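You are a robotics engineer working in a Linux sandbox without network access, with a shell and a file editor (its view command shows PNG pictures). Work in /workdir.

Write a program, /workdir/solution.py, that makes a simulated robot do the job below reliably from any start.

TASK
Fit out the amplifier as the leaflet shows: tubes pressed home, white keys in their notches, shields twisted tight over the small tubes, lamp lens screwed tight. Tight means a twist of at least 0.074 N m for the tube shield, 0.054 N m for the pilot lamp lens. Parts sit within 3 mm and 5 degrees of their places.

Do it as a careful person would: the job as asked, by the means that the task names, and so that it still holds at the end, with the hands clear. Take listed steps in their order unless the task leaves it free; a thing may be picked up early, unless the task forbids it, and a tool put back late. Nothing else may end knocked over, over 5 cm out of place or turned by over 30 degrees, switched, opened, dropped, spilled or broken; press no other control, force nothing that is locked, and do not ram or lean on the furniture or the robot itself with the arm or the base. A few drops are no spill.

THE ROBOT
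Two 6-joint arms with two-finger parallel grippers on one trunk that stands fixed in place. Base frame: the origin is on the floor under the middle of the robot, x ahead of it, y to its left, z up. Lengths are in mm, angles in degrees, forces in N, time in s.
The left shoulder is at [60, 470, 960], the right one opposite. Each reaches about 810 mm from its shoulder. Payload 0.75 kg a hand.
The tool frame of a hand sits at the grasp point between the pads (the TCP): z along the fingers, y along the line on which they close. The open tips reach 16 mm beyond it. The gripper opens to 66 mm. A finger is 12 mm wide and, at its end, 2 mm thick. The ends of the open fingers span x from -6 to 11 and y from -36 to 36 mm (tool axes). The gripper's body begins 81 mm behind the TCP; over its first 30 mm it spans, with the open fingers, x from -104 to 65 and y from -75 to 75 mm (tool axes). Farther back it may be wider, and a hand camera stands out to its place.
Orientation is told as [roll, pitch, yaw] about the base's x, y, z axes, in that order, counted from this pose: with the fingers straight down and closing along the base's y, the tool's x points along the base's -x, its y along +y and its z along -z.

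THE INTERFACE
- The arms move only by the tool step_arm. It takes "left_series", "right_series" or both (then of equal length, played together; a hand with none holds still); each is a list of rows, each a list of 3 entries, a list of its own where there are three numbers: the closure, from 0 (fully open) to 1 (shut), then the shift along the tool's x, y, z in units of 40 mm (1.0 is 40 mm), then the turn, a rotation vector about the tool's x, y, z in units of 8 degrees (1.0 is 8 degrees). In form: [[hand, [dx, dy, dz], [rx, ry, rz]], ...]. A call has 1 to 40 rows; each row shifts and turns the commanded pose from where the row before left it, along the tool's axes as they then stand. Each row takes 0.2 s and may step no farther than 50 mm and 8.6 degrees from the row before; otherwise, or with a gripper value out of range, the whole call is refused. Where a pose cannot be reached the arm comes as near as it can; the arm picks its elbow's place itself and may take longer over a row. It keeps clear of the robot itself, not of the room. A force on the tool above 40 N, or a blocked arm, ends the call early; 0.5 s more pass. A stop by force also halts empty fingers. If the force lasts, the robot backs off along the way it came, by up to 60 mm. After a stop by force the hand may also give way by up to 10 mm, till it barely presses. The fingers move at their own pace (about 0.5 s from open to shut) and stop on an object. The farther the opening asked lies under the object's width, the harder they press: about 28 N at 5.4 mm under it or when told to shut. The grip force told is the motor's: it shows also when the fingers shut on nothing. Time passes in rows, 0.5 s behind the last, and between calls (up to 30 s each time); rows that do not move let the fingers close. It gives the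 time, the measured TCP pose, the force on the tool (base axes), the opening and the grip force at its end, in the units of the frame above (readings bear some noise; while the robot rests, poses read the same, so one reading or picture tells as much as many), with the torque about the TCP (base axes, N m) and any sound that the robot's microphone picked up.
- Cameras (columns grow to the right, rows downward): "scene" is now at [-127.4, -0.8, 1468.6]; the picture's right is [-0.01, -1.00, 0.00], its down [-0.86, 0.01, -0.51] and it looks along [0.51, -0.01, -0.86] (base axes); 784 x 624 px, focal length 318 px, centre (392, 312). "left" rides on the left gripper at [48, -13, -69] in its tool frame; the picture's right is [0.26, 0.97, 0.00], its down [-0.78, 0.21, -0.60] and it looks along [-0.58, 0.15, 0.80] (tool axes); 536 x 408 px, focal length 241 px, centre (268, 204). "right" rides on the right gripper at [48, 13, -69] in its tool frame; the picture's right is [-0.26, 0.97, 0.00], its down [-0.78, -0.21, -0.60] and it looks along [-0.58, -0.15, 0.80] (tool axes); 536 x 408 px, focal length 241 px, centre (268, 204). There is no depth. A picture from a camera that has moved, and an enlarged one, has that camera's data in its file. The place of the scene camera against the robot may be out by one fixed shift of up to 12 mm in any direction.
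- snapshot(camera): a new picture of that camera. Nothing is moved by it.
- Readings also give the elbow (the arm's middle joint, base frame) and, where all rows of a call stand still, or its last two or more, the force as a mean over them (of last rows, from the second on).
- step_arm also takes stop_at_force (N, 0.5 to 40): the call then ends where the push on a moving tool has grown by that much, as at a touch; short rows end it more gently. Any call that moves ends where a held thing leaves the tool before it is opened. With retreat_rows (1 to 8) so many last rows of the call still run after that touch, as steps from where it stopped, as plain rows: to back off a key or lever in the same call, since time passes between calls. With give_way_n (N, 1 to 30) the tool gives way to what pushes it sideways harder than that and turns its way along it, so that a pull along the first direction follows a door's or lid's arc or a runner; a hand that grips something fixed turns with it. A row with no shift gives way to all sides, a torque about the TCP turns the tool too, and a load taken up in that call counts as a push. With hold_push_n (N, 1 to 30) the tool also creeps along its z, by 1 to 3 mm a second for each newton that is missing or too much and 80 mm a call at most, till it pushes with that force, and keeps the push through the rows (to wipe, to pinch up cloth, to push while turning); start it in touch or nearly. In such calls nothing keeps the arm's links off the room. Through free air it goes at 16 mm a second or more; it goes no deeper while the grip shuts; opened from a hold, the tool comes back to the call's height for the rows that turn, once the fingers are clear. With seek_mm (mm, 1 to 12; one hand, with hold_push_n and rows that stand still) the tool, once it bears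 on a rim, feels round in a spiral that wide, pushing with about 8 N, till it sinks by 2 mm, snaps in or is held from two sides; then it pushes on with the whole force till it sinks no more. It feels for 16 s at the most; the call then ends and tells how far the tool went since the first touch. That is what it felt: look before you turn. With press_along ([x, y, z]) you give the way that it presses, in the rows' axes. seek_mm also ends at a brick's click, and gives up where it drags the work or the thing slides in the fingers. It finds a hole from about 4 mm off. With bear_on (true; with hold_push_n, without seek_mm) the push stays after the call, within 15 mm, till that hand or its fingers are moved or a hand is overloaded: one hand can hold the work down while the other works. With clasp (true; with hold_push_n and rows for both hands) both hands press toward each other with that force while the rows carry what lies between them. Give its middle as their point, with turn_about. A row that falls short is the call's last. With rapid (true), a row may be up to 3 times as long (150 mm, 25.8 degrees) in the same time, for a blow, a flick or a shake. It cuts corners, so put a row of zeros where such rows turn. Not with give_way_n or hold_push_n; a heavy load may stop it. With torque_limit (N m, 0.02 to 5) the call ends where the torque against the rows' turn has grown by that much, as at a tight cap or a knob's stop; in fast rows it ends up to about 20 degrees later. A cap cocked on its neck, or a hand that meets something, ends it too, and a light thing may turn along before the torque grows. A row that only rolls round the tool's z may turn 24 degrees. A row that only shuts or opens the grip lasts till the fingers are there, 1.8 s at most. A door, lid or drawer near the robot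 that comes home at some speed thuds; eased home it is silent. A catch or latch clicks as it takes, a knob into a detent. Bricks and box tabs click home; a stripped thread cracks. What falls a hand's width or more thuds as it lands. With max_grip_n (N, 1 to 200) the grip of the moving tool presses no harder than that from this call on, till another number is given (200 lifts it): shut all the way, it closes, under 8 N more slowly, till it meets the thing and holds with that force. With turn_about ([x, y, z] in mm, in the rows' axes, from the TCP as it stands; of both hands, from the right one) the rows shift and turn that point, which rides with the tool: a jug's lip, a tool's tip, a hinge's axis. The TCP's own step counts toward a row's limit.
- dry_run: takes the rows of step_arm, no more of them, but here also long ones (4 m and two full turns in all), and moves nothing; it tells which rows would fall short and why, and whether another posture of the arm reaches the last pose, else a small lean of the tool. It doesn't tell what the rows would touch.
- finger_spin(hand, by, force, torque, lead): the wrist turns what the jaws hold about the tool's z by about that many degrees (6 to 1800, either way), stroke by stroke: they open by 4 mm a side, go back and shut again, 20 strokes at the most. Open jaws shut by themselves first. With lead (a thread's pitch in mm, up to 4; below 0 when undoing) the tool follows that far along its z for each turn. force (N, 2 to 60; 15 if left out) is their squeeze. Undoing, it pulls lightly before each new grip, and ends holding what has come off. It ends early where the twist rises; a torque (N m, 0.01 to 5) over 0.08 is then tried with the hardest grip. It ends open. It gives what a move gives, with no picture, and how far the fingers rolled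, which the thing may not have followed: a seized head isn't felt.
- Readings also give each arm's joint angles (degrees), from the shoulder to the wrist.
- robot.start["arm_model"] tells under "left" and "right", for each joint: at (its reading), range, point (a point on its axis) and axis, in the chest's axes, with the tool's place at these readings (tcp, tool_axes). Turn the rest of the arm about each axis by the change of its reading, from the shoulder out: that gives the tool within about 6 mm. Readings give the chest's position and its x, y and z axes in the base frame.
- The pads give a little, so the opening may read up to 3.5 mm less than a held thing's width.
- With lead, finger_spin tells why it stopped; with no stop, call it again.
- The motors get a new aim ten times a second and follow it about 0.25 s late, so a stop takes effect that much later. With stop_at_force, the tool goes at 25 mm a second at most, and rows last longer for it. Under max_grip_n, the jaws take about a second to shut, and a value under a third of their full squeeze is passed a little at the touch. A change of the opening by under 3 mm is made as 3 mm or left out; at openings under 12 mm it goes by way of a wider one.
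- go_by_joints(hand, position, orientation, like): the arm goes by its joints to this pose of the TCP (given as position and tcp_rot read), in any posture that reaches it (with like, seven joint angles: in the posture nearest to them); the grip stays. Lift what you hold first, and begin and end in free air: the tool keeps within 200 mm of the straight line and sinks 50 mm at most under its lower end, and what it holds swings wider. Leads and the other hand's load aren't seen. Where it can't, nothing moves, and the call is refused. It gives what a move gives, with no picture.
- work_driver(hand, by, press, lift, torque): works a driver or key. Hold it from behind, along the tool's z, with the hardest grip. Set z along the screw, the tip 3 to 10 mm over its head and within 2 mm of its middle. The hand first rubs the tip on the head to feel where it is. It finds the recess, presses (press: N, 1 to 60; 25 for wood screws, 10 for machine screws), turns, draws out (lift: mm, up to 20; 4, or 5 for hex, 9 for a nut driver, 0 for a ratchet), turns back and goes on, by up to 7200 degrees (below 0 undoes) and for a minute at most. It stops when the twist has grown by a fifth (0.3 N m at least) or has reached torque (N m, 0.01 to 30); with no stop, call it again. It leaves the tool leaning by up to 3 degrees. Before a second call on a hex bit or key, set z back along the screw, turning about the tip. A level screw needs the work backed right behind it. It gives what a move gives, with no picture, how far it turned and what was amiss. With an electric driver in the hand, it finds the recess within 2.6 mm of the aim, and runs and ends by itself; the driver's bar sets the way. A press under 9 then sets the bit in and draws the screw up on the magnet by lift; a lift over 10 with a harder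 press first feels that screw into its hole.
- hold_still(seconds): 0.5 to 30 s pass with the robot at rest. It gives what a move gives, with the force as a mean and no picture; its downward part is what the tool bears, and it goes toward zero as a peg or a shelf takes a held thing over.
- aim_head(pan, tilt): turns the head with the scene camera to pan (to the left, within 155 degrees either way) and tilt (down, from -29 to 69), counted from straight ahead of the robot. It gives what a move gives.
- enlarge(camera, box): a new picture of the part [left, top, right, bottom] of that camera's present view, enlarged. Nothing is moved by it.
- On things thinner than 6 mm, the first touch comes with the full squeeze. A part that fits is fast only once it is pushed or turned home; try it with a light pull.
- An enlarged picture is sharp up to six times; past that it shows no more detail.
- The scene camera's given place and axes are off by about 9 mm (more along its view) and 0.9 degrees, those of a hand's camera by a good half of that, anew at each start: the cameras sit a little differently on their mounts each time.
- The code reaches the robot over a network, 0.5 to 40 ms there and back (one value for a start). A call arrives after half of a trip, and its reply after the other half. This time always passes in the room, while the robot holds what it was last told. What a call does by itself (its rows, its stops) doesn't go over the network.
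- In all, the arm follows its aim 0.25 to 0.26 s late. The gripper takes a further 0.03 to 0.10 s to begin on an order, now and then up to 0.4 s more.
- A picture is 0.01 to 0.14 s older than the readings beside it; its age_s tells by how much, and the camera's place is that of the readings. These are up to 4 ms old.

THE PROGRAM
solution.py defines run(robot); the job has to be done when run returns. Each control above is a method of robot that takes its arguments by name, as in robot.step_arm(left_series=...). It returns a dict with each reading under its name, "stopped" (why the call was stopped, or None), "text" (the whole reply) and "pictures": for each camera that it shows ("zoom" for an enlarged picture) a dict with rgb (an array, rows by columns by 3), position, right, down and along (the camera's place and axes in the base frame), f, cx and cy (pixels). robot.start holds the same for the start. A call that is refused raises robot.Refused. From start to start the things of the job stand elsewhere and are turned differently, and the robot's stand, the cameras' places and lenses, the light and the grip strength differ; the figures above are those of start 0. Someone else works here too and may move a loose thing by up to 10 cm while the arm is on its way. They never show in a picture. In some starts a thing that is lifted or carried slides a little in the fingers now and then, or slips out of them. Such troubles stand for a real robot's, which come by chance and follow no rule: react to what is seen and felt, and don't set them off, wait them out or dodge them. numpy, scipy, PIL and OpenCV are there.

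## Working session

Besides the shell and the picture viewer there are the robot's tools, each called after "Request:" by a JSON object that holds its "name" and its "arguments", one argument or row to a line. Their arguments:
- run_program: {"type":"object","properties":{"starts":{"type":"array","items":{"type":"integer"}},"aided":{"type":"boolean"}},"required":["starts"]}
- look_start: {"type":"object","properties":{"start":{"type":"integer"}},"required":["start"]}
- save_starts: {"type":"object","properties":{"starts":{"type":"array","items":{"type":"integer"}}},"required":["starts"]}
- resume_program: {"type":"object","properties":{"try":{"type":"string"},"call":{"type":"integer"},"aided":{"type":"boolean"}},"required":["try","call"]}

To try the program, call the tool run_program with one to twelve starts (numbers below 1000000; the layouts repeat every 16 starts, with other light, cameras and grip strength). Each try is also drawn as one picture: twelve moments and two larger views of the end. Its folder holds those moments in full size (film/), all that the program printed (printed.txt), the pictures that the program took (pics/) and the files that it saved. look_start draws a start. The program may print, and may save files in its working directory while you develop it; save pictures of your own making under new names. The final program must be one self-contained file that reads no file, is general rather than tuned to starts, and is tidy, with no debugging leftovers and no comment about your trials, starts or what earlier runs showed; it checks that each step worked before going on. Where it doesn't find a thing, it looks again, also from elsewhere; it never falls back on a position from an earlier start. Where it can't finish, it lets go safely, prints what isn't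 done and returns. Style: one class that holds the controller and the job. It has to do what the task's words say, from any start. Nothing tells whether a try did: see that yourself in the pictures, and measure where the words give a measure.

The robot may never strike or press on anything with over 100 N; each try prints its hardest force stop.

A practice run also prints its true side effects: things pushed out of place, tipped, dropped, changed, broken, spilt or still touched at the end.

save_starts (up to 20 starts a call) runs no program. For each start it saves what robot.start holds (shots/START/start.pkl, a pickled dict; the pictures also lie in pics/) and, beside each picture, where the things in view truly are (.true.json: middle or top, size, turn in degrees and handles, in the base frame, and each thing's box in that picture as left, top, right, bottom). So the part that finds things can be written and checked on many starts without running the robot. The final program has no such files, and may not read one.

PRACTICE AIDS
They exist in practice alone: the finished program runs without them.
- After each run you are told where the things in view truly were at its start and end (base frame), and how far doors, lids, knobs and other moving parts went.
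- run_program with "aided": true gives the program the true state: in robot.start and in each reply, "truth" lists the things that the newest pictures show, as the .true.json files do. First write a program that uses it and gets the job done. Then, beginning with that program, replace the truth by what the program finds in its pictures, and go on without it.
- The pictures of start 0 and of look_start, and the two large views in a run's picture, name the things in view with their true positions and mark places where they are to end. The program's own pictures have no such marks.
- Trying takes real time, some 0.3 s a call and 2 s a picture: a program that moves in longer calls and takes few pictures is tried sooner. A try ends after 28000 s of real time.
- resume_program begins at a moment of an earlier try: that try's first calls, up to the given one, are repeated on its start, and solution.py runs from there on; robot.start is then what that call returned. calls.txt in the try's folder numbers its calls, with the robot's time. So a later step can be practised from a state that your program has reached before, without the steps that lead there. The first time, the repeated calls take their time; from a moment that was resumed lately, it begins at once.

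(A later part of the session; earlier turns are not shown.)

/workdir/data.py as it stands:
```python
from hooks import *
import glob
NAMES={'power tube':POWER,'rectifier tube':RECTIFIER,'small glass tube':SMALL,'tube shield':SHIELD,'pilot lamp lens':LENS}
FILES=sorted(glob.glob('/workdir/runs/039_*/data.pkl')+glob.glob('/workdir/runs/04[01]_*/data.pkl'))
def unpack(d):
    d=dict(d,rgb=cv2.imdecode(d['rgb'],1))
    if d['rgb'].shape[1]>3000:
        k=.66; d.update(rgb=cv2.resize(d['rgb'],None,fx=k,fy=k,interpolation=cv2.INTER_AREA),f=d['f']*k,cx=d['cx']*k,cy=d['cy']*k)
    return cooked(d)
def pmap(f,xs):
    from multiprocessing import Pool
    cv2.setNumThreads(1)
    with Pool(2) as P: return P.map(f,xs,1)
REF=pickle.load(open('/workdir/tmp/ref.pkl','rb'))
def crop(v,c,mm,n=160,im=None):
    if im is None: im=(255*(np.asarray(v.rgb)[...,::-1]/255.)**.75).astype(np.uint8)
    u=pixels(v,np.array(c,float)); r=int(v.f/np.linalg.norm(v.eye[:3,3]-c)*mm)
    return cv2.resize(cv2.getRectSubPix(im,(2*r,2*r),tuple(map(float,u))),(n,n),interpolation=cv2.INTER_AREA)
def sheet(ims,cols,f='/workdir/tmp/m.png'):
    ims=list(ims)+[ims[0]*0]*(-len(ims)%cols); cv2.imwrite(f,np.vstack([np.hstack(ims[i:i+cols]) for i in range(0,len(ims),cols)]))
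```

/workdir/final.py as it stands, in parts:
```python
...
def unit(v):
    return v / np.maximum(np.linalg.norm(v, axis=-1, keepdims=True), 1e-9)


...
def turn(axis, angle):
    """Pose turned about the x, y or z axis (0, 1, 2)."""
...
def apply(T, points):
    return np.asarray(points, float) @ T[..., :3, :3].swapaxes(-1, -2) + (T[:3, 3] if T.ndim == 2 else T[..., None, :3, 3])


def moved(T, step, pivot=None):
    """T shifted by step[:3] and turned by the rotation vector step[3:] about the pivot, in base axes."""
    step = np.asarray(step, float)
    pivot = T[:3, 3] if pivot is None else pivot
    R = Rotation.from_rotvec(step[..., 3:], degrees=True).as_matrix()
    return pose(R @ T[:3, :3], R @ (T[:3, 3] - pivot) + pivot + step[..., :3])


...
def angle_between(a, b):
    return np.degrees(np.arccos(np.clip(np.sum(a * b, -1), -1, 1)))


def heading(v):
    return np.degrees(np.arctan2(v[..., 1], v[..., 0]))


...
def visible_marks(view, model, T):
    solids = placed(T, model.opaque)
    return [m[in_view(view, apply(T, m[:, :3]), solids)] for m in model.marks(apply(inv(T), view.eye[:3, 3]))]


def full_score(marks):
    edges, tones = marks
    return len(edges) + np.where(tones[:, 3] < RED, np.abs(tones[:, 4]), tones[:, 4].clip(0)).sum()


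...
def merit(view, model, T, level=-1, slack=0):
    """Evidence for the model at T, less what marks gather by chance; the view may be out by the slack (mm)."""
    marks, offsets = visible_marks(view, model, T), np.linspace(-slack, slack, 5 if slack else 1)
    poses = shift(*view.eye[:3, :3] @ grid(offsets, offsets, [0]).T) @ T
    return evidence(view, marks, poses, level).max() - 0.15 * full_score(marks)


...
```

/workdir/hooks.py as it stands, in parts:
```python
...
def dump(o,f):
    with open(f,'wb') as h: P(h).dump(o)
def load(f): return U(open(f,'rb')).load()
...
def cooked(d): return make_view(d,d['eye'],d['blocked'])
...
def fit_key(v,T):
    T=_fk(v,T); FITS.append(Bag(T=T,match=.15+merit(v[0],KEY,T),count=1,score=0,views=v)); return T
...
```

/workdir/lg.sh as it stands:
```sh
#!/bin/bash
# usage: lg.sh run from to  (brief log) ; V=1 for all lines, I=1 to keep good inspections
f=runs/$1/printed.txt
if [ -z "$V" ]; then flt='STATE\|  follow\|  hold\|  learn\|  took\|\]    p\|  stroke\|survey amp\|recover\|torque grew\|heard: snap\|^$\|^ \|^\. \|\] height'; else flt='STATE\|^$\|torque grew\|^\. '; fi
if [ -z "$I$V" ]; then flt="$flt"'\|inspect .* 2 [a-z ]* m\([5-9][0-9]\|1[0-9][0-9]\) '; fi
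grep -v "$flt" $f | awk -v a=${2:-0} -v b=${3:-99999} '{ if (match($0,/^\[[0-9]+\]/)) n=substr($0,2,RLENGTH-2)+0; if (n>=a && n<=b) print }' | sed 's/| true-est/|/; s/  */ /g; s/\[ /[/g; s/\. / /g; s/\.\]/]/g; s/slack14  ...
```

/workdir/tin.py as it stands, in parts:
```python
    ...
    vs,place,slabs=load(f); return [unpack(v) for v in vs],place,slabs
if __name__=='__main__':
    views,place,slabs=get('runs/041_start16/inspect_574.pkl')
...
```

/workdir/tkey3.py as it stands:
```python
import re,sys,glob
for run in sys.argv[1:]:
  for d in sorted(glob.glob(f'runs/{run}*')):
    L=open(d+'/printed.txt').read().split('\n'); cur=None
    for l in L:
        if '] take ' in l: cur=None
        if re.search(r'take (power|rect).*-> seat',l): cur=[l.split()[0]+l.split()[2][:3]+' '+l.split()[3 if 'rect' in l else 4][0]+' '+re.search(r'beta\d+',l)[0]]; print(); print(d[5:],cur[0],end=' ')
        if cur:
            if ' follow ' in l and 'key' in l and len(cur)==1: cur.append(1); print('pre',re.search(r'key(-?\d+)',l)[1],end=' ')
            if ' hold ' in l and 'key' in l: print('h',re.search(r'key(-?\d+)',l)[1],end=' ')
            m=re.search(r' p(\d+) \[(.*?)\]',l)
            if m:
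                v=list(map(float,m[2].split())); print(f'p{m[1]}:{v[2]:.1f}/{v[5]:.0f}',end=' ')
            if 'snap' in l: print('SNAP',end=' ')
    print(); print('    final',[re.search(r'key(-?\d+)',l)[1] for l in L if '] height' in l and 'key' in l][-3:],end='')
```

Request:
{"name": "run_program", "arguments": {
  "starts": [24,25,26,27,28,30,31,38,33,39],
  "aided": true
}}

```text
start 24: the program ran to its end; ended at 1525 s after 1040 calls; force stops 0; side effects: none; picture: runs/045_start24/film.png
truly, at the start (base frame, mm): amplifier chassis middle [624.0, -67.0, 801.0], turned -90.0 degrees; power tube middle [627.0, 317.0, 793.0], turned -49.0 degrees; power tube middle [629.0, 250.0, 793.0], turned -144.0 degrees; rectifier tube middle [630.0, 178.0, 787.0], turned -64.0 degrees; small glass tube middle [569.0, 317.0, 779.0], turned -89.0 degrees; small glass tube middle [570.0, 247.0, 779.0], turned -89.0 degrees; small glass tube middle [526.0, 180.0, 750.0], turned 73.0 degrees; tube shield middle [564.0, -351.0, 763.0], turned 107.0 degrees; tube shield middle [611.0, -380.0, 763.0], turned 75.0 degrees; tube shield middle [442.0, -409.0, 754.0], turned -175.0 degrees; pilot lamp lens middle [591.0, -444.0, 749.0], turned -76.0 degrees; shield board middle [593.0, -346.0, 744.0], turned -94.0 degrees
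truly, at the end (base frame, mm): amplifier chassis middle [623.0, -67.0, 801.0], turned -90.0 degrees; power tube middle [659.0, -67.0, 841.0], turned -91.0 degrees; power tube middle [659.0, -9.0, 841.0], turned -89.0 degrees; rectifier tube middle [660.0, -125.0, 835.0], turned -89.0 degrees; small glass tube middle [583.0, -92.0, 824.0], turned 107.0 degrees; tube shield middle [583.0, 48.0, 827.0], turned 111.0 degrees; tube shield middle [583.0, -22.0, 827.0], turned 124.0 degrees; tube shield middle [583.0, -92.0, 827.0], turned -1.0 degrees; pilot lamp lens middle [584.0, -177.0, 808.0], turned -70.0 degrees
ne
[1002]    stroke [-0.  -0.3 -2.6] -1 F[-3.4 -0.7  0.3] M[0.05, -0.17, -0.06] w17.4 g27.7
[1015]   stop: step_arm stopped in row 11 (right hand): the torque grew by the amount asked; the commanded pose is now the measured on
[1015]    stroke [-0.2 -0.8 -2.6] -42 F[-2.8 -1.8  0.3] M[0.12, -0.21, 0.02] w17.0 g25.1
[1016]   turned 1364 True
[1018] STATE review tube shield 1 t=1502 cpu=184
[1025] height tube shield 1 -0.2 m0.59/157 | true-est [-0.4 -0.2  0.1] tilt 0/0
[1025] STATE review tube shield 2 t=1509 cpu=185
[1029] height tube shield 2 -0.1 m0.48/154 | true-est [-0.2 -0.2  0. ] tilt 0/0
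[1029] STATE review tube shield 3 t=1513 cpu=186
[1033] height tube shield 3 -1.4 m0.56/154 | true-est [-0.3 -0.   1.3] tilt 0/0
[1033] STATE review pilot lamp lens t=1516 cpu=186
[1037] height pilot lamp lens 0.0 m0.63/129 | true-est [0.8 0.1 0.2] tilt 0/1
[1037] STATE park  t=1520 cpu=187
[1037] STATE park  t=1520 cpu=187
The amplifier is fitted out.
[1040] END t 1525.1 cpu 187 troubles 2 []
.                                                                                                                                                                                                                                                                                                                                                                                                                                                                                                                                                                                                                                                                                                                                                                                                                                                                                                                                                                                                                                                                                                                                                                                                                                                                                                                                                                                                                                                                                                                                                            .

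start 25: the program ran to its end; ended at 1240 s after 826 calls; force stops 0; side effects: none; picture: runs/045_start25/film.png
truly, at the start (base frame, mm): amplifier chassis middle [520.0, -15.0, 801.0], turned -90.0 degrees; power tube middle [524.0, 380.0, 793.0], turned -48.0 degrees; power tube middle [527.0, 313.0, 793.0], turned -143.0 degrees; rectifier tube middle [530.0, 241.0, 787.0], turned -63.0 degrees; small glass tube middle [390.0, 288.0, 750.0], turned -23.0 degrees; small glass tube middle [468.0, 309.0, 779.0], turned -88.0 degrees; small glass tube middle [418.0, 412.0, 750.0], turned 79.0 degrees; tube shield middle [591.0, -253.0, 753.0], turned -15.0 degrees; tube shield middle [478.0, -283.0, 763.0], turned 79.0 degrees; tube shield middle [443.0, -355.0, 762.0], turned -57.0 degrees; pilot lamp lens middle [487.0, -374.0, 758.0], turned 33.0 degrees; tube holder middle [500.0, 310.0, 749.0], turned -88.0 degrees; shield board middle [505.0, -305.0, 744.0], turned -90.0 degrees
truly, at the end (base frame, mm): amplifier chassis middle [520.0, -15.0, 801.0], turned -90.0 degrees; power tube middle [556.0, -15.0, 841.0], turned -90.0 degrees; power tube middle [556.0, 43.0, 841.0], turned -89.0 degrees; rectifier tube middle [556.0, -73.0, 835.0], turned -90.0 degrees; small glass tube middle [480.0, -40.0, 824.0], turned 159.0 degrees; tube shield middle [480.0, -40.0, 827.0], turned 106.0 degrees; tube shield middle [480.0, 100.0, 827.0], turned 91.0 degrees; tube shield middle [480.0, 30.0, 827.0], turned 101.0 degrees; pilot lamp lens middle [480.0, -125.0, 808.0], turned 21.0 degrees
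ow the measured one
[790]    stroke [-0.8 -0.4  0.2] -34 F[2.  2.8 7.6] M[-0.17, 0.18, -0.11] w17.6 g25.5
[800]   stop: step_arm stopped in row 7 (right hand): the torque grew by the amount asked; the commanded pose is now the measured one
[800]    stroke [-1.8 -0.7 -2.6] -26 F[3.2 2.2 5.9] M[-0.12, 0.14, 0.01] w17.1 g23.5
[801]   turned 1139 True
[803] STATE review tube shield 1 t=1216 cpu=162
[810] height tube shield 1 -0.5 m0.48/154 | true-est [ 0.1 -0.2  0.4] tilt 0/0
[810] STATE review tube shield 2 t=1222 cpu=163
[814] height tube shield 2 -0.1 m0.52/154 | true-est [-0.1 -0.2 -0. ] tilt 0/0
[814] STATE review tube shield 3 t=1226 cpu=164
[818] height tube shield 3 0.6 m0.54/154 | true-est [ 0.   0.  -0.7] tilt 0/0
[818] STATE review pilot lamp lens t=1230 cpu=165
[822] height pilot lamp lens -0.5 m0.55/129 | true-est [-0.1  0.   0.8] tilt 0/1
[822] STATE park  t=1234 cpu=166
[822] STATE park  t=1234 cpu=166
The amplifier is fitted out.
[826] END t 1240.0 cpu 166 troubles 0 []
.                                                                                                                                                                                                                                                                                                                                                                                                                                                                                                                                                                                                                                                                                                                                                                                                                                                                                                                                                                                                                                                                                                                                                                                                                                                                                                                                                                                                                                                          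                                                                                                  .

start 26: the program ran to its end; ended at 1337 s after 899 calls; force stops 0; side effects: none; picture: runs/045_start26/film.png
truly, at the start (base frame, mm): amplifier chassis middle [520.0, -15.0, 801.0], turned -90.0 degrees; power tube middle [488.0, 431.0, 754.0], turned 93.0 degrees; power tube middle [532.0, 296.0, 793.0], turned -145.0 degrees; rectifier tube middle [531.0, 224.0, 787.0], turned -65.0 degrees; small glass tube middle [557.0, 411.0, 750.0], turned -91.0 degrees; small glass tube middle [433.0, 181.0, 750.0], turned -17.0 degrees; small glass tube middle [473.0, 225.0, 779.0], turned -90.0 degrees; tube shield middle [578.0, -249.0, 753.0], turned 0.0 degrees; tube shield middle [477.0, -208.0, 760.0], turned 53.0 degrees; tube shield middle [452.0, -495.0, 754.0], turned -109.0 degrees; pilot lamp lens middle [450.0, -286.0, 758.0], turned -139.0 degrees; tube holder middle [505.0, 295.0, 749.0], turned -90.0 degrees; shield board middle [505.0, -305.0, 744.0], turned -90.0 degrees; red patch lead middle [642.0, 330.0, 748.0]; red plug middle [621.0, 436.0, 751.0], turned 0.0 degrees; grey cable mat middle [680.0, 355.0, 742.0], turned -90.0 degrees
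truly, at the end (base frame, mm): amplifier chassis middle [520.0, -15.0, 801.0], turned -90.0 degrees; power tube middle [556.0, -15.0, 841.0], turned -89.0 degrees; power tube middle [556.0, 43.0, 841.0], turned -91.0 degrees; rectifier tube middle [556.0, -73.0, 835.0], turned -90.0 degrees; small glass tube middle [480.0, -40.0, 824.0], turned 165.0 degrees; small glass tube middle [480.0, 30.0, 824.0], turned 180.0 degrees; tube shield middle [480.0, -40.0, 827.0], turned 117.0 degrees; tube shield middle [480.0, 30.0, 827.0], turned 88.0 degrees; tube shield middle [480.0, 100.0, 827.0], turned -158.0 degrees; pilot lamp lens middle [480.0, -125.0, 808.0], turned -141.0 degrees
measured on
[860]    stroke [-1.2 -0.6  0.7] -111 F[ 0.4  2.  -0.2] M[-0.06, 0.04, -0.13] w17.8 g27.5
[872]   stop: step_arm stopped in row 4 (right hand): the torque grew by the amount asked; the commanded pose is now the measured one
[872]    stroke [-1.6 -0.7 -5.4] -15 F[-2.  -0.8  1.9] M[0.08, -0.12, -0.12] w16.8 g28.4
[873]   turned 1085 True
[875] STATE review tube shield 1 t=1311 cpu=186
[883] height tube shield 1 -1.0 m0.49/153 | true-est [-0.1 -0.1  0.9] tilt 0/0
[883] STATE review tube shield 2 t=1319 cpu=186
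[887] height tube shield 2 -0.7 m0.52/151 | true-est [-0.1 -0.3  0.6] tilt 0/0
[887] STATE review tube shield 3 t=1323 cpu=187
[891] height tube shield 3 -0.9 m0.54/153 | true-est [-0.  -0.3  0.8] tilt 0/0
[891] STATE review pilot lamp lens t=1327 cpu=188
[895] height pilot lamp lens 0.7 m0.55/129 | true-est [ 0.  -0.3 -0.4] tilt 0/0
[895] STATE park  t=1331 cpu=189
[895] STATE park  t=1331 cpu=189
The amplifier is fitted out.
[899] END t 1336.6 cpu 189 troubles 0 []
.                                                                                                                                                                                                                                                                                                                                                                                                                                                                                                                                                                                                                                                                                                                                                                                                                                                                                                                                                                                                                                                                                                                                                                                                                                                                                                                                                                                                                                                                                                                                                            .

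start 27: the program ran to its end; ended at 1477 s after 988 calls; force stops 0; side effects: none; picture: runs/045_start27/film.png
truly, at the start (base frame, mm): amplifier chassis middle [520.0, -65.0, 801.0], turned -90.0 degrees; power tube middle [531.0, 314.0, 793.0], turned -50.0 degrees; power tube middle [532.0, 247.0, 793.0], turned -145.0 degrees; rectifier tube middle [585.0, 194.0, 755.0], turned 169.0 degrees; small glass tube middle [473.0, 315.0, 779.0], turned -90.0 degrees; small glass tube middle [473.0, 245.0, 779.0], turned -90.0 degrees; small glass tube middle [407.0, 173.0, 751.0], turned 149.0 degrees; tube shield middle [473.0, -290.0, 763.0], turned -48.0 degrees; tube shield middle [578.0, -418.0, 753.0], turned 0.0 degrees; tube shield middle [525.0, -290.0, 763.0], turned 161.0 degrees; pilot lamp lens middle [578.0, -268.0, 749.0], turned 27.0 degrees; shield board middle [505.0, -355.0, 744.0], turned -90.0 degrees; tube holder middle [505.0, 245.0, 749.0], turned -90.0 degrees; yellow patch lead middle [641.0, -410.0, 748.0]; amplifier leaflet middle [761.0, -67.0, 873.0], turned -89.0 degrees
truly, at the end (base frame, mm): amplifier chassis middle [520.0, -65.0, 801.0], turned -90.0 degrees; power tube middle [556.0, -65.0, 841.0], turned -90.0 degrees; power tube middle [556.0, -7.0, 841.0], turned -89.0 degrees; rectifier tube middle [556.0, -123.0, 835.0], turned -93.0 degrees; small glass tube middle [480.0, 50.0, 824.0], turned -92.0 degrees; small glass tube middle [480.0, -90.0, 824.0], turned 11.0 degrees; tube shield middle [480.0, -20.0, 827.0], turned -16.0 degrees; tube shield middle [480.0, 50.0, 827.0], turned 140.0 degrees; tube shield middle [480.0, -90.0, 827.0], turned 76.0 degrees; pilot lamp lens middle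 [480.0, -175.0, 808.0], turned -102.0 degrees
 now the measured one
[951]    stroke [-1.5 -0.6 -2.4] -13 F[1.1 1.7 8.1] M[-0.1, 0.08, -0.11] w16.8 g28.1
[962]   stop: step_arm stopped in row 5 (right hand): the torque grew by the amount asked; the commanded pose is now the measured one
[962]    stroke [-0.3 -0.4 -2.3] -13 F[1.2 1.2 6.7] M[-0.06, 0.11, -0.15] w16.8 g28.1
[963]   turned 1800 True
[965] STATE review tube shield 1 t=1452 cpu=172
[972] height tube shield 1 -0.9 m0.50/156 | true-est [-0.2 -0.2  0.8] tilt 0/0
[972] STATE review tube shield 2 t=1459 cpu=173
[976] height tube shield 2 0.7 m0.51/155 | true-est [-0.1  0.  -0.8] tilt 0/0
[976] STATE review tube shield 3 t=1463 cpu=174
[980] height tube shield 3 0.0 m0.63/155 | true-est [-0.2 -0.  -0.1] tilt 0/0
[980] STATE review pilot lamp lens t=1467 cpu=174
[984] height pilot lamp lens 0.2 m0.59/129 | true-est [-0.1 -0.1  0.1] tilt 0/1
[984] STATE park  t=1472 cpu=175
[984] STATE park  t=1472 cpu=175
The amplifier is fitted out.
[988] END t 1477.0 cpu 175 troubles 1 []
.                                                                                                                                                                                                                                                                                                                                                                                                                                                                                                                                                                                                                                                                                                                                                                                                                                                                                                                                                                                                                                                                                                                                                                                                                                                                                                                                                                                                           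                                                                                                                                                 .

start 28: the program ran to its end; ended at 1520 s after 1052 calls; force stops 0; side effects: none; picture: runs/045_start28/film.png
truly, at the start (base frame, mm): amplifier chassis middle [530.0, -10.0, 801.0], turned -92.0 degrees; power tube middle [465.0, 422.0, 755.0], turned -90.0 degrees; power tube middle [529.0, 303.0, 793.0], turned -143.0 degrees; rectifier tube middle [530.0, 231.0, 787.0], turned -63.0 degrees; small glass tube middle [468.0, 370.0, 779.0], turned -88.0 degrees; small glass tube middle [470.0, 300.0, 779.0], turned -88.0 degrees; small glass tube middle [472.0, 230.0, 779.0], turned -88.0 degrees; tube shield middle [439.0, -310.0, 763.0], turned 60.0 degrees; tube shield middle [515.0, -384.0, 763.0], turned 73.0 degrees; tube shield middle [495.0, -269.0, 763.0], turned -170.0 degrees; pilot lamp lens middle [431.0, -239.0, 749.0], turned -132.0 degrees; tube holder middle [502.0, 301.0, 749.0], turned -88.0 degrees; shield board middle [496.0, -324.0, 744.0], turned -102.0 degrees
truly, at the end (base frame, mm): amplifier chassis middle [530.0, -10.0, 801.0], turned -92.0 degrees; power tube middle [566.0, -11.0, 841.0], turned -92.0 degrees; power tube middle [568.0, 47.0, 841.0], turned -91.0 degrees; rectifier tube middle [564.0, -69.0, 835.0], turned -93.0 degrees; small glass tube middle [494.0, 106.0, 824.0], turned -96.0 degrees; small glass tube middle [489.0, -34.0, 824.0], turned -85.0 degrees; small glass tube middle [491.0, 36.0, 824.0], turned -97.0 degrees; tube shield middle [489.0, -34.0, 827.0], turned -56.0 degrees; tube shield middle [494.0, 106.0, 827.0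], turned 123.0 degrees; tube shield middle [491.0, 36.0, 827.0], turned 99.0 degrees; pilot lamp lens middle [486.0, -119.0, 808.0], turned -155.0 degrees
] -29 F[-0.4 -0.9  0.2] M[0.04, -0.1, -0.04] w16.8 g27.0
[1026]   stop: step_arm stopped in row 8 (right hand): the torque grew by the amount asked; the commanded pose is now the measured one
[1026]    stroke [-2.9 -1.1 -4.6] -29 F[2.6 2.1 5.3] M[-0.12, 0.12, -0.1] w17.0 g22.9
[1027]   turned 1138 True
[1029] STATE review tube shield 1 t=1496 cpu=242
[1036] height tube shield 1 -0.5 m0.49/154 | true-est [-0.  -0.6  0.4] tilt 0/0
[1036] STATE review tube shield 2 t=1502 cpu=243
[1040] height tube shield 2 -0.3 m0.50/156 | true-est [-0.6 -0.8  0.2] tilt 0/0
[1040] STATE review tube shield 3 t=1506 cpu=244
[1045] height tube shield 3 0.4 m0.61/155 | true-est [-0.5 -0.4 -0.5] tilt 0/0
[1045] STATE review pilot lamp lens t=1511 cpu=244
[1049]   learn right m0.74 n97 None
[1049] height pilot lamp lens 0.7 m0.52/129 | true-est [ 0.2 -1.  -0.5] tilt 0/1
[1049] STATE park  t=1515 cpu=245
[1049] STATE park  t=1515 cpu=245
The amplifier is fitted out.
[1052] END t 1520.0 cpu 245 troubles 0 []
.                                                                                                                                                                                                                                                                                                                                                                                                                                                                                                                                                                                                                                                                                                                                                                                                                                                                                                                                                                                                                                                                                                                                                                                                                                                                                              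                                                                                                                                                                                                                                                              .

start 30: the program did not end by itself; ended at 110 s after 84 calls; force stops 0; side effects: none; picture: runs/045_start30/film.png
truly, at the start (base frame, mm): amplifier chassis middle [529.0, -54.0, 801.0], turned -92.0 degrees; power tube middle [440.0, 366.0, 755.0], turned 93.0 degrees; power tube middle [532.0, 246.0, 793.0], turned -145.0 degrees; rectifier tube middle [531.0, 174.0, 787.0], turned -65.0 degrees; small glass tube middle [473.0, 315.0, 779.0], turned -90.0 degrees; small glass tube middle [421.0, 221.0, 750.0], turned 159.0 degrees; small glass tube middle [473.0, 175.0, 779.0], turned -90.0 degrees; tube shield middle [515.0, -389.0, 762.0], turned -146.0 degrees; tube shield middle [431.0, -386.0, 762.0], turned -69.0 degrees; tube shield middle [406.0, -288.0, 754.0], turned 177.0 degrees; pilot lamp lens middle [580.0, -361.0, 749.0], turned 3.0 degrees; tube holder middle [505.0, 245.0, 749.0], turned -90.0 degrees; red patch lead middle [642.0, 280.0, 748.0]
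truly, at the end (base frame, mm): amplifier chassis middle [529.0, -54.0, 801.0], turned -92.0 degrees; power tube middle [440.0, 366.0, 755.0], turned 93.0 degrees; power tube middle [532.0, 246.0, 793.0], turned -145.0 degrees; rectifier tube middle [531.0, 174.0, 787.0], turned -65.0 degrees; small glass tube middle [473.0, 315.0, 779.0], turned -90.0 degrees; small glass tube middle [421.0, 221.0, 750.0], turned 159.0 degrees; small glass tube middle [473.0, 175.0, 779.0], turned -90.0 degrees; tube shield middle [515.0, -389.0, 762.0], turned -146.0 degrees; tube shield middle [431.0, -386.0, 762.0], turned -69.0 degrees; tube shield middle [406.0, -288.0, 754.0], turned 177.0 degrees; pilot lamp lens middle [580.0, -361.0, 749.0], turned 3.0 degrees; shield board middle [492.0, -323.0, 744.0], turned -93.0 degrees; yellow patch lead middle [641.0, -410.0, 748.0]; yellow plug middle [621.0, -516.0, 751.0], turned 0.0 degrees; black cable mat middle [680.0, -435.0, 742.0], turned -90.0 degrees; yellow plug middle [661.0, -516.0, 751.0], turned 0.0 degrees
[0] STATE prepare  t=0 cpu=0
[10] survey amp [520.4 -70.8] -3.3 [array([497., 229.]), array([ 471., -339.])]
[62] STATE advance left power tube t=68 cpu=6
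[69] survey amp [520.4 -70.8] -3.3 [array([497., 229.]), array([ 471., -339.])]

start 31: the program ran to its end; ended at 1674 s after 1144 calls; force stops 0; side effects: none; picture: runs/045_start31/film.png
truly, at the start (base frame, mm): amplifier chassis middle [570.0, 35.0, 801.0], turned -90.0 degrees; power tube middle [523.0, 518.0, 754.0], turned 180.0 degrees; power tube middle [582.0, 346.0, 793.0], turned -145.0 degrees; rectifier tube middle [638.0, 238.0, 755.0], turned -22.0 degrees; small glass tube middle [607.0, 528.0, 751.0], turned 91.0 degrees; small glass tube middle [510.0, 213.0, 750.0], turned -90.0 degrees; small glass tube middle [456.0, 308.0, 750.0], turned -144.0 degrees; tube shield middle [483.0, -264.0, 761.0], turned -144.0 degrees; tube shield middle [491.0, -322.0, 762.0], turned -36.0 degrees; tube shield middle [546.0, -259.0, 763.0], turned 158.0 degrees; pilot lamp lens middle [505.0, -213.0, 758.0], turned -59.0 degrees; tube holder middle [555.0, 345.0, 749.0], turned -90.0 degrees; shield board middle [548.0, -266.0, 744.0], turned -91.0 degrees
truly, at the end (base frame, mm): amplifier chassis middle [568.0, 35.0, 801.0], turned -91.0 degrees; power tube middle [604.0, 34.0, 841.0], turned -89.0 degrees; power tube middle [605.0, 92.0, 841.0], turned -92.0 degrees; rectifier tube middle [604.0, -24.0, 835.0], turned -90.0 degrees; small glass tube middle [529.0, 80.0, 824.0], turned -86.0 degrees; small glass tube middle [528.0, 10.0, 824.0], turned 125.0 degrees; tube shield middle [529.0, 80.0, 827.0], turned 27.0 degrees; tube shield middle [529.0, 150.0, 827.0], turned -177.0 degrees; tube shield middle [528.0, 10.0, 827.0], turned 25.0 degrees; pilot lamp lens middle [527.0, -75.0, 808.0], turned -76.0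 degrees
108]    stroke [-1.1  1.2 -0. ] -11 F[-1.7  0.   0.1] M[0.11, -0.23, -0.08] w16.8 g24.8
[1119]   stop: step_arm stopped in row 5 (right hand): the torque grew by the amount asked; the commanded pose is now the measured one
[1119]    stroke [-1.1 -0.2 -1.8] -12 F[-1.1  0.2 -0.1] M[0.05, -0.17, -0.01] w17.1 g25.6
[1120]   turned 1107 True
[1122] STATE review tube shield 1 t=1651 cpu=276
[1129] height tube shield 1 -0.1 m0.54/157 | true-est [-1.  -0.7  0. ] tilt 0/0
[1129] STATE review tube shield 2 t=1657 cpu=277
[1133] height tube shield 2 -0.5 m0.52/155 | true-est [ 0.2 -1.   0.4] tilt 0/0
[1133] STATE review tube shield 3 t=1661 cpu=278
[1137] height tube shield 3 -0.9 m0.50/150 | true-est [ 0.4 -0.8  0.8] tilt 0/0
[1137] STATE review pilot lamp lens t=1665 cpu=278
[1141] height pilot lamp lens 0.7 m0.50/129 | true-est [ 0.9 -1.3 -0.4] tilt 0/1
[1141] STATE park  t=1669 cpu=279
[1141] STATE park  t=1669 cpu=279
The amplifier is fitted out.
[1144] END t 1674.2 cpu 279 troubles 2 []
.                                                                                                                                                                                                                                                                                                                                                                                                                                                                                                                                                                                                                                                                                                                                                                                                                                                                                                                                                                                                                                                                                                                                                                                                                                                                                                                                                                                                                                                 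                                                                                                           .

start 38: the program ran to its end; ended at 1590 s after 1100 calls; force stops 0; side effects: none; picture: runs/045_start38/film.png
truly, at the start (base frame, mm): amplifier chassis middle [570.0, -65.0, 801.0], turned -90.0 degrees; power tube middle [582.0, 313.0, 793.0], turned -50.0 degrees; power tube middle [582.0, 246.0, 793.0], turned -145.0 degrees; rectifier tube middle [561.0, 116.0, 755.0], turned -96.0 degrees; small glass tube middle [475.0, 224.0, 750.0], turned 158.0 degrees; small glass tube middle [633.0, 145.0, 750.0], turned -111.0 degrees; small glass tube middle [478.0, 172.0, 750.0], turned -100.0 degrees; tube shield middle [537.0, -418.0, 763.0], turned 65.0 degrees; tube shield middle [509.0, -258.0, 760.0], turned 40.0 degrees; tube shield middle [626.0, -391.0, 761.0], turned -101.0 degrees; pilot lamp lens middle [538.0, -384.0, 758.0], turned -173.0 degrees; tube holder middle [555.0, 245.0, 749.0], turned -90.0 degrees; shield board middle [555.0, -355.0, 744.0], turned -90.0 degrees
truly, at the end (base frame, mm): amplifier chassis middle [569.0, -65.0, 801.0], turned -90.0 degrees; power tube middle [605.0, -65.0, 841.0], turned -92.0 degrees; power tube middle [605.0, -7.0, 841.0], turned -90.0 degrees; rectifier tube middle [605.0, -123.0, 835.0], turned -90.0 degrees; small glass tube middle [529.0, 50.0, 824.0], turned 145.0 degrees; small glass tube middle [529.0, -90.0, 824.0], turned -23.0 degrees; small glass tube middle [529.0, -20.0, 824.0], turned 162.0 degrees; tube shield middle [529.0, -20.0, 827.0], turned 29.0 degrees; tube shield middle [529.0, -90.0, 827.0], turned 116.0 degrees; tube shield middle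 [529.0, 50.0, 827.0], turned 99.0 degrees; pilot lamp lens middle [529.0, -175.0, 808.0], turned -174.0 degrees
-120 F[6.7 4.8 5.4] M[-0.14, 0.21, -0.03] w16.8 g28.0
[1073]   stop: step_arm stopped in row 12 (right hand): the torque grew by the amount asked; the commanded pose is now the measured on
[1073]    stroke [-1.6 -1.2 -3.6] -50 F[5.1 2.6 6. ] M[-0.09, 0.16, -0.08] w17.2 g28.4
[1074]   turned 1129 True
[1076] STATE review tube shield 1 t=1565 cpu=216
[1083] height tube shield 1 0.1 m0.50/154 | true-est [-0.2 -0.1 -0.2] tilt 0/0
[1083] STATE review tube shield 2 t=1572 cpu=216
[1087] height tube shield 2 -0.0 m0.54/153 | true-est [-0.2 -0.3 -0.1] tilt 0/0
[1087] STATE review tube shield 3 t=1576 cpu=217
[1092] height tube shield 3 -0.0 m0.62/155 | true-est [-0.1  0.  -0.1] tilt 0/0
[1092] STATE review pilot lamp lens t=1581 cpu=218
[1096]   learn right m0.65 n118 None
[1096] height pilot lamp lens -1.1 m0.49/129 | true-est [-0.3 -0.2  1.3] tilt 0/0
[1096] STATE park  t=1585 cpu=219
[1096] STATE park  t=1585 cpu=219
The amplifier is fitted out.
[1100] END t 1590.3 cpu 219 troubles 2 []
.                                                                                                                                                                                                                                                                                                                                                                                                                                                                                                                                                                                                                                                                                                                                                                                                                                                                                                                                                                                                                                                                                                                                                                                                                                                                                                                                         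                                                                                                                                                                                                                   .

start 33: the program ran to its end; ended at 1493 s after 1018 calls; force stops 0; side effects: none; picture: runs/045_start33/film.png
truly, at the start (base frame, mm): amplifier chassis middle [520.0, -65.0, 801.0], turned -90.0 degrees; power tube middle [531.0, 314.0, 793.0], turned -50.0 degrees; power tube middle [411.0, 274.0, 754.0], turned 166.0 degrees; rectifier tube middle [448.0, 124.0, 755.0], turned 80.0 degrees; small glass tube middle [581.0, 233.0, 750.0], turned -92.0 degrees; small glass tube middle [473.0, 245.0, 779.0], turned -90.0 degrees; small glass tube middle [473.0, 370.0, 750.0], turned -163.0 degrees; tube shield middle [463.0, -256.0, 759.0], turned 134.0 degrees; tube shield middle [495.0, -456.0, 759.0], turned -112.0 degrees; tube shield middle [322.0, -450.0, 754.0], turned -176.0 degrees; pilot lamp lens middle [477.0, -320.0, 758.0], turned 70.0 degrees; tube holder middle [505.0, 245.0, 749.0], turned -90.0 degrees; red patch lead middle [642.0, 280.0, 748.0]
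truly, at the end (base frame, mm): amplifier chassis middle [520.0, -65.0, 801.0], turned -90.0 degrees; power tube middle [556.0, -7.0, 841.0], turned -90.0 degrees; power tube middle [556.0, -65.0, 841.0], turned -89.0 degrees; rectifier tube middle [556.0, -123.0, 835.0], turned -90.0 degrees; small glass tube middle [480.0, -90.0, 824.0], turned -160.0 degrees; tube shield middle [480.0, -90.0, 827.0], turned 26.0 degrees; tube shield middle [480.0, 50.0, 827.0], turned 104.0 degrees; tube shield middle [480.0, -20.0, 827.0], turned -23.0 degrees; pilot lamp lens middle [480.0, -175.0, 808.0], turned 69.0 degrees
sured one
[982]    stroke [-2.  -0.9  0.9] -36 F[0.6 1.  2.7] M[-0.1, 0.04, -0.11] w17.9 g26.7
[992]   stop: step_arm stopped in row 7 (right hand): the torque grew by the amount asked; the commanded pose is now the measured one
[992]    stroke [ 0.6 -0.1 -0.9] -21 F[2.2 2.3 6.3] M[-0.12, 0.13, -0.1] w17.1 g23.1
[993]   turned 1138 True
[995] STATE review tube shield 1 t=1469 cpu=222
[1002] height tube shield 1 -0.9 m0.49/154 | true-est [-0.  -0.4  0.8] tilt 0/0
[1002] STATE review tube shield 2 t=1475 cpu=223
[1007] height tube shield 2 -0.2 m0.56/156 | true-est [-0.5  0.   0.1] tilt 0/0
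[1007] STATE review tube shield 3 t=1481 cpu=223
[1011] height tube shield 3 -0.2 m0.63/154 | true-est [-0.5  0.2  0.1] tilt 0/0
[1011] STATE review pilot lamp lens t=1484 cpu=224
[1015] height pilot lamp lens -0.2 m0.56/129 | true-est [-0.3  0.   0.5] tilt 0/0
[1015] STATE park  t=1488 cpu=225
[1015] STATE park  t=1488 cpu=225
The amplifier is fitted out.
[1018] END t 1493.2 cpu 225 troubles 0 []
.                                                                                                                                                                                                                                                                                                                                                                                                                                                                                                                                                                                                                                                                                                                                                                                                                                                                                                                                                                                                                                                                                                                                                                                                                                                                                                                                                                                                                                                                                                                                                            .

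start 39: the program ran to its end; ended at 1489 s after 1035 calls; force stops 0; side effects: none; picture: runs/045_start39/film.png
truly, at the start (base frame, mm): amplifier chassis middle [570.0, -65.0, 801.0], turned -90.0 degrees; power tube middle [582.0, 313.0, 793.0], turned -50.0 degrees; power tube middle [582.0, 246.0, 793.0], turned -145.0 degrees; rectifier tube middle [637.0, 171.0, 755.0], turned -17.0 degrees; small glass tube middle [523.0, 315.0, 779.0], turned -90.0 degrees; small glass tube middle [482.0, 335.0, 750.0], turned -9.0 degrees; small glass tube middle [473.0, 200.0, 750.0], turned 146.0 degrees; tube shield middle [480.0, -265.0, 753.0], turned 164.0 degrees; tube shield middle [512.0, -346.0, 763.0], turned 59.0 degrees; tube shield middle [622.0, -310.0, 761.0], turned -70.0 degrees; pilot lamp lens middle [536.0, -396.0, 758.0], turned -149.0 degrees; shield board middle [555.0, -355.0, 744.0], turned -90.0 degrees
truly, at the end (base frame, mm): amplifier chassis middle [570.0, -65.0, 801.0], turned -90.0 degrees; power tube middle [606.0, -7.0, 841.0], turned -95.0 degrees; power tube middle [606.0, -65.0, 841.0], turned -89.0 degrees; rectifier tube middle [606.0, -123.0, 835.0], turned -92.0 degrees; small glass tube middle [530.0, -90.0, 824.0], turned -155.0 degrees; tube shield middle [530.0, -20.0, 827.0], turned 87.0 degrees; tube shield middle [530.0, 50.0, 827.0], turned 8.0 degrees; tube shield middle [530.0, -90.0, 827.0], turned 86.0 degrees; pilot lamp lens middle [530.0, -175.0, 808.0], turned -171.0 degrees
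ed on
[995]    stroke [-4.  -2.4 -0.5] -118 F[6.3 4.6 6.6] M[-0.09, 0.18, -0.13] w16.7 g23.6
[1008]   stop: step_arm stopped in row 12 (right hand): the torque grew by the amount asked; the commanded pose is now the measured on
[1008]    stroke [-1.5 -0.8 -4.4] -46 F[4.2 3.4 5.9] M[-0.11, 0.21, -0.1] w17.0 g22.8
[1009]   turned 1123 True
[1011] STATE review tube shield 1 t=1465 cpu=222
[1018] height tube shield 1 -0.1 m0.49/155 | true-est [-0.2 -0.3  0. ] tilt 0/0
[1018] STATE review tube shield 2 t=1471 cpu=222
[1022] height tube shield 2 0.1 m0.53/151 | true-est [-0.2 -0.3 -0.2] tilt 0/0
[1022] STATE review tube shield 3 t=1475 cpu=223
[1027] height tube shield 3 -0.3 m0.63/153 | true-est [-0.2 -0.   0.2] tilt 0/0
[1027] STATE review pilot lamp lens t=1480 cpu=224
[1031] height pilot lamp lens 0.3 m0.56/129 | true-est [-0.  -0.2 -0. ] tilt 0/0
[1031] STATE park  t=1484 cpu=225
[1031] STATE park  t=1484 cpu=225
The amplifier is fitted out.
[1035] END t 1489.3 cpu 225 troubles 0 []
.                                                                                                                                                                                                                                                                                                                                                                                                                                                                                                                                                                                                                                                                                                                                                                                                                                                                                                                                                                                                                                                                                                                                                                                                                                                                                                                                                                                                                                                          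                                                                                                  .
```

```bash
cd /workdir; ls runs/045_start30; tail -8 runs/045_start30/calls.txt | cut -c1-200; cat runs/045_start30/printed.txt | tail; free -m; nproc; dmesg 2>/dev/null | tail -3; cat /sys/fs/cgroup/memory.max /sys/fs/cgroup/memory.events 2>/dev/null; df -h /workdir | tail -1
```

```text
calls.txt
film
film.png
o0010_survey.jpg
o0069_survey.jpg
pics
printed.txt
solution.py
state_0.pkl
state_62.pkl
77 100.2 s go_by_joints
78 101.7 s go_by_joints
79 102.5 s go_by_joints
80 103.5 s hold_still
81 103.6 s enlarge
82 108.1 s step_arm
83 109.1 s go_by_joints
84 110.3 s go_by_joints
[0] STATE prepare  t=0 cpu=0
[10] survey amp [520.4 -70.8] -3.3 [array([497., 229.]), array([ 471., -339.])]
[62] STATE advance left power tube t=68 cpu=6
[69] survey amp [520.4 -70.8] -3.3 [array([497., 229.]), array([ 471., -339.])]
               total        used        free      shared  buff/cache   available
Mem:            3984         331        3708          13         138        3653
Swap:              0           0           0
2
/dev/vda        252G  5.9G   76G   8% /
```

```bash
cd /workdir && ./py tkey3.py 045; echo; grep -h check_key runs/045*/printed.txt; grep "^Trouble" runs/045*/printed.txt | cut -c6-
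```

```text
045_start24 [234]pow r beta60 pre 1 h 1 h 0 p0:5.1/-0 p8:0.3/-0 SNAP p15:-0.6/0 p0:0.4/-0 
045_start24 [307]pow r beta50 pre 2 h -1 h 0 p0:3.1/0 p8:0.3/0 SNAP p15:-0.8/1 p0:-0.5/2 
045_start24 [387]rec r beta40 pre 1 h -0 h 0 p0:1.9/-0 p8:0.5/0 SNAP p15:-0.3/0 p0:0.3/0 
    final []
045_start25 [245]pow l beta30 pre -1 h 0 h 2 p0:2.0/-0 p8:0.8/-0 SNAP p15:-0.4/-0 p0:-0.3/-0 
045_start25 [276]pow l beta50 pre -1 h -1 h -1 p0:0.8/0 p8:-0.2/0 SNAP p15:-1.1/-0 p0:-1.2/-0 
045_start25 [310]rec l beta70 pre -1 h 0 h -0 p0:0.6/-0 p8:0.4/-0 SNAP p15:-0.6/-0 p0:-0.6/-0 
    final []
045_start26 [237]pow l beta60 pre 0 h -1 h -1 p0:1.4/0 SNAP p8:-0.1/-0 p0:0.1/-0 
045_start26 [361]pow r beta40 pre 1 h 0 h 0 p0:1.2/-0 p8:1.0/-0 SNAP p15:0.2/-0 p0:-0.0/-0 
045_start26 [397]rec l beta60 pre -0 h -0 h 0 p0:2.1/0 p8:0.9/-0 SNAP p15:-0.2/-0 p0:0.3/-0 
    final []
045_start27 [202]pow l beta40 pre -0 h 0 h 1 p0:1.1/0 SNAP p8:-0.2/-0 p0:-0.2/0 
045_start27 [235]pow l beta60 pre -1 h -1 h -0 p0:2.5/0 SNAP p8:1.0/-0 p0:0.2/-0 
045_start27 [376]rec r beta20 pre -0 h -2 h -3 p0:1.7/-0 SNAP p8:0.2/-0 p0:-0.0/-0 
    final []
045_start28 [226]pow l beta50 pre 1 h 0 h 1 p0:0.2/0 p8:-0.1/0 SNAP p15:-1.0/-0 p0:-1.2/-0 
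045_start28 [502]pow l beta50 pre 0 h -1 h 0 p0:2.5/0 p8:1.5/-0 SNAP p15:0.6/-0 p0:0.4/-0 
045_start28 [534]rec l beta60 pre 1 h -2 h 3 p0:11.2/-2 p8:11.0/-3 h -0 h 2 p0:7.2/-1 p8:3.7/-3 p6:3.9/-2 SNAP p6:-1.6/-5 p0:-1.9/-8 
    final []
    final []
045_start31 [218]pow l beta50 pre 1 h -1 h -1 p0:1.2/-0 p8:0.8/-0 SNAP p15:-0.2/-0 p0:-0.2/-0 
045_start31 [297]pow l beta50 pre -1 h 1 h 0 p0:4.9/-0 p8:4.9/-0 SNAP p6:0.4/2 p0:0.3/2 
045_start31 [471]rec l beta60 pre -1 h -0 h 1 p0:1.4/-0 p8:1.1/-0 p15:1.0/-0 SNAP p22:0.0/-0 p0:0.1/-0 
    final []
045_start33 [248]pow l beta50 pre 7 h 0 h -0 p0:1.4/0 p8:0.5/-0 SNAP p15:-0.5/-0 p0:0.1/-0 
045_start33 [323]pow r beta30 pre 0 h 0 h -0 p0:4.4/0 p8:4.2/0 p6:0.8/2 SNAP p15:-0.3/2 p0:-0.2/2 
045_start33 [474]rec r beta20 pre 1 h 0 h 0 p0:1.6/-0 p8:1.2/0 SNAP p15:-0.1/-0 p0:0.3/-0 
    final []
045_start38 [228]pow l beta50 pre -1 h -0 h 0 p0:1.3/0 p8:-0.2/0 SNAP p15:-0.4/0 p0:0.5/0 
045_start38 [263]pow l beta70 pre 0 h -1 h -1 p0:1.2/0 p8:0.6/-0 SNAP p15:-1.0/0 p0:-0.1/0 
045_start38 [403]rec r beta30 pre -1 h -0 h -0 p0:3.1/-0 SNAP p8:0.1/0 p0:0.4/-0 
    final []
045_start39 [220]pow l beta50 pre 0 h -3 h -5 p0:1.3/-0 SNAP p8:-0.1/0 p0:0.5/0 
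045_start39 [295]pow r beta40 pre 1 h -1 h 2 p0:2.1/0 p8:-0.7/-0 SNAP p15:-2.0/0 p0:-1.5/0 
045_start39 [493]rec r beta30 pre -1 h -1 h -1 p0:0.2/-0 SNAP p8:-1.1/-0 p0:-0.8/-0 
    final []
[589] check_key [ 0.1  0.1  0.   0.   0.  -1.3] True | true-est [-1.9  0.3  0.7] tilt 0/0 key-1
045_start24/printed.txt:Trouble: the shield is no longer where it was
045_start24/printed.txt:Trouble: no free way for the arm
045_start27/printed.txt:Trouble: the pilot lamp lens does not get tight
045_start31/printed.txt:Trouble: no free way for the arm
045_start31/printed.txt:Trouble: the small tube is no longer where it was
045_start38/printed.txt:Trouble: the hand met something on its way down
045_start38/printed.txt:Trouble: the hand met something on its way down
```

```bash
cd /workdir && cat tkey2.py; V=1 W=170 ./lg.sh 045_start39 220 250 | grep hold; V=1 W=170 ./lg.sh 045_start27 376 410 | grep hold;  V=1 W=170 ./lg.sh 045_start33 60 280 | grep "key"; V=1 W=170 ./lg.sh 045_start28 534 590
```

```text
import sys,re,glob,numpy as np
for f in sorted(sum((glob.glob(f'runs/{r}_*/printed.txt') for r in sys.argv[1:]),[])):
    s=None;out=[]
    for l in open(f):
        m=re.match(r'\[\d+\] take (\w+)',l)
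        if m:
            s=None
            if m[1] in('power','rectifier') and 'seat' in l: s=[]; out.append(s)
        if s is None: continue
        m=re.match(r'\[(\d+)\]   follow.* key(-?\d+)',l)
        if m: s[:]=[m[2]+'>']
        m=re.match(r'\[(\d+)\]   hold ([-\d ]+) \[(.*?)\] .* key(-?\d+)',l)
        if m: s.append(f"{m[4]}({float(m[3].split()[5]):.0f},s{m[2].split()[-1]})")
    print(f[5:16],' | '.join(' '.join(s) for s in out if s))
[244] hold 40 46 45 11 [-0.3 -0.3 0.1 -0.4 0.6 -0 ] | [-1 -0.2 0.8] tilt 1/1 key-3
[246] hold 49 54 53 7 [0 0.1 -2.1 0.2 0 0 ] | [-1.4 -0.8 0.9] tilt 1/0 key-5
[399] hold 54 57 56 23 [-0.4 0 0.2 0.4 0.8 -2.4] | [-2.5 -0.5 0.2] tilt 1/1 key-2
[401] hold 53 54 53 12 [-1.6 0.5 -0.1 0.7 1.2 0 ] | [-1.5 -0.4 -0.6] tilt 1/1 key-3
[135] inspect [532 310 793] 3 power m88 [534 309 793] tilt0 key -147 True | [-2 -0.2 -0.1] tilt 0/0 key7
[252] follow m0.43/77 [-0.3 0.9 -0.4] | [-1.8 -1.1 0.2] tilt 0/1 key7
[254] follow m0.37/190 [-0.6 0.1 -0.7] | [-1.2 -1.2 1 ] tilt 0/1 key7
[264] hold 48 51 51 19 [-0.1 -0.8 0 -0.3 0.4 7.6] | [-3.2 0.5 1.1] tilt 2/1 key0
[266] hold 62 62 62 14 [-0.5 0.5 0 0.1 0.3 0 ] | [-2.2 0.5 1.2] tilt 1/1 key-0
[534] take rectifier left cost 2/6 depth9 beta60 -> seat
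[541] follow m0.42/30 [0.7 -0.5 0 ] | [-3.4 -0.5 1.3] tilt 0/0 key1
[543] follow m0.43/205 [2.9 -0.4 -1.3] | [-5.6 -0.7 2.6] tilt 0/1 key1
[547] took F[1 0.3 -1.7] M[-0.03, 0.03, -0.05] w27.1 g32.5 [0.6 -0.2 -1 -0.1 0.3 -0.3]
[553] hold 52 74 67 18 [-2.1 0.9 -1 -1.1 -1.6 -3.4] | [-2.4 -1 0.6] tilt 2/3 key-2
[553] learn left m0.00 n0 None
[555] hold 56 61 69 18 [-0.5 -1.5 0.1 -1 0.5 -4.5] | [-2.1 -0 -0.6] tilt 2/1 key3
[555] learn left m0.57 n76 None
[562] p0 [-3 -1.7 11.2 -1.3 -1.2 -1.7] F[5.4 -9 15.2] M[-0.14, 0.03, 0.12] w26.9 g32.9
[563] p8 [-2.1 -1.8 11 -1.8 -2.4 -3.4] F[6.8 -7.6 29.2] M[-0.01, 0.09, 0.24] w26.9 g32.7
[567] hold 63 64 64 16 [0.9 0.6 0 0.3 -0.2 2.9] | [-1.3 -2.2 0.3] tilt 0/1 key-0
[567] learn left m0.00 n0 None
[569] hold 55 54 53 15 [-0.5 -1.1 0.1 -1.4 0.3 -2.2] | [-2.4 0.5 -0 ] tilt 1/1 key2
[569] learn left m0.56 n86 None
[576] p0 [-2.4 -1 7.2 -1.2 0.2 -1.2] F[-6.1 8.2 1.2] M[-0.08, -0.07, -0.11] w26.9 g33.0
[577] p8 [-2.3 -0.2 3.7 -1.8 0.2 -2.6] F[6.4 -9.4 16.1] M[0.11, 0.15, 0.24] w26.9 g33.4
[578] p6 [-2.1 0.2 3.9 -1.7 0.1 -2 ] F[1.1 1.5 11.9] M[-0.26, -0.27, -0.2] w26.9 g33.4
[579] heard: snap
[579] p6 [-1.6 -0.6 -1.6 -2.2 1.1 -4.9] F[5.4 -10.3 7.4] M[0.03, -0.11, 0.73] w26.9 g32.8
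[580] p0 [-1 -2.1 -1.9 -3.6 1.1 -8.3] F[1.2 -4.3 8.6] M[0.34, 0.11, 0.71] w27.1 g32.9
[589] check_key [0.1 0.1 0 0 0 -1.3] True | [-1.9 0.3 0.7] tilt 0/0 key-1
[589] take small left cost 0/0 depth0 beta10 -> seat
```

```bash
cd /workdir && cat > tkey4.py <<'E'
from data import *
import re
def cases():
    out=[]
    for d in sorted(glob.glob('runs/04[125-9]_start*')+glob.glob('runs/05*_start*')):
        seat=False
        for l in open(d+'/printed.txt'):
            if '] take ' in l: seat='-> seat' in l and ('power' in l or 'rect' in l)
            m=re.match(r'\[(\d+)\]   hold ([-\d ]+) \[(.*?)\] .* key(-?\d+)',l)
            if m and seat and os.path.exists(f'{d}/hold_{m[1]}.pkl'): out.append((f'{d}/hold_{m[1]}.pkl',np.array(m[3].split(),float),int(m[4])))
    return out
def setup(c):
    f,d,e=c; v,kind,H,G=load(f); v=cooked(v); T=H@inv(G)@moved(np.eye(4),d)@turn(2,e)
    return v,kind,T
def work(c):
    v,kind,T=setup(c); az=heading(-apply(inv(T),v.eye[:3,3])); el=angle_between(unit(apply(inv(T),v.eye[:3,3])-[-18,0,11]),UP)
    r=[]
    for a in (-4,4):
        K=parts.fit_key([v],T@turn(2,a)); r+=[gap(T,K)[5],merit(v,KEY,K)]
    n=full_score(visible_marks(v,KEY,T))
    return c[0][5:],az,el,n,r,cv2.putText(crop(v,apply(T,[-18,0,11]),22,130),f'{r[0]:.0f} {r[2]:.0f} m{r[1]:.0f}',(2,12),0,.4,(0,255,255))
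if __name__=='__main__':
    R=pmap(work,cases()); R.sort(key=lambda r:abs(r[1])); pickle.dump(R,open('tmp/key4.pkl','wb'))
    for lo,hi in ((0,20),(20,40),(40,60),(60,80),(80,180)):
        print(lo,hi,' '.join(f'{r[4][0]:.0f},{r[4][2]:.0f}:{r[4][1]:.0f}' for r in R if lo<=abs(r[1])<hi))
    sheet([r[5] for r in R if max(abs(r[4][0]),abs(r[4][2]))>2.4][:60],12)
E
./py tkey4.py
```

```text
0 20 1,1:24 0,0:21 -1,1:27 0,0:21 1,2:23 -1,0:19 -2,-1:19 -0,0:22 -0,0:23 -2,-2:21 -1,-1:20 0,0:23 0,0:24 1,1:23 1,1:17 -0,0:18 0,1:26 -1,-0:19 -0,0:20 0,0:24 0,1:22 0,1:18 0,1:20 0,0:19 -1,1:18 -2,-1:22 2,2:26 1,2:19 2,2:17 2,2:16 1,2:22 1,2:23 -0,-0:21 0,1:22 -2,-1:22 -0,-0:20 1,1:19 0,0:10 -1,-1:22 -2,-1:20 1,2:25 3,3:25 3,3:19 0,1:7 -3,-1:16 1,1:17 -2,-1:18 -1,-0:30 -3,-3:18 -2,-1:24 1,1:30 -0,0:32 -1,-0:17 -1,-1:11 2,2:19 -2,-1:23 0,1:21 -1,-1:22 -1,-1:24 0,1:32 -1,-1:26 2,2:20 1,1:14 2,2:18 -1,-0:14 1,1:25 -1,-0:17 -1,-0:24 0,0:21 -1,-0:19 1,2:17 0,1:31 -1,-1:22 -2,-2:21 0,1:27 0,1:34 -0,0:13 1,2:17 0,1:25 1,1:25 0,1:19 0,1:23 0,1:26 1,1:24 0,1:21 0,1:16 0,1:16 1,1:22 0,1:22 0,1:20 1,1:23 0,1:24 -1,-0:29 -1,-0:26 1,1:21 -1,-0:30 -1,-0:26 0,0:17 0,1:18 0,1:23 1,2:24 -0,1:25 1,2:22 -1,-0:24 1,1:21 0,1:17 0,1:20 1,1:29
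20 40 0,1:31 -0,0:30 1,2:29 -1,-0:29 -1,0:22 0,1:29 0,1:30 -1,-0:29 -1,-1:30 -1,-1:31 0,1:22 -1,-1:30
40 60 -0,0:29 0,1:29 -1,-1:29 0,1:30 0,1:31 -2,-1:29 -2,-1:29 -0,0:31 0,1:31 -3,-2:28 4,4:16 1,2:23 1,1:24 4,5:12
60 80 -1,-0:30 -0,1:24 -11,-10:10 -1,0:19 -3,-1:12 -4,-3:14 -8,-3:16 -1,-0:12 -1,0:17 -9,-8:10 -1,1:31 -2,-0:24 -3,-3:16 -3,-3:17 1,2:7 -0,0:12
80 180 
```

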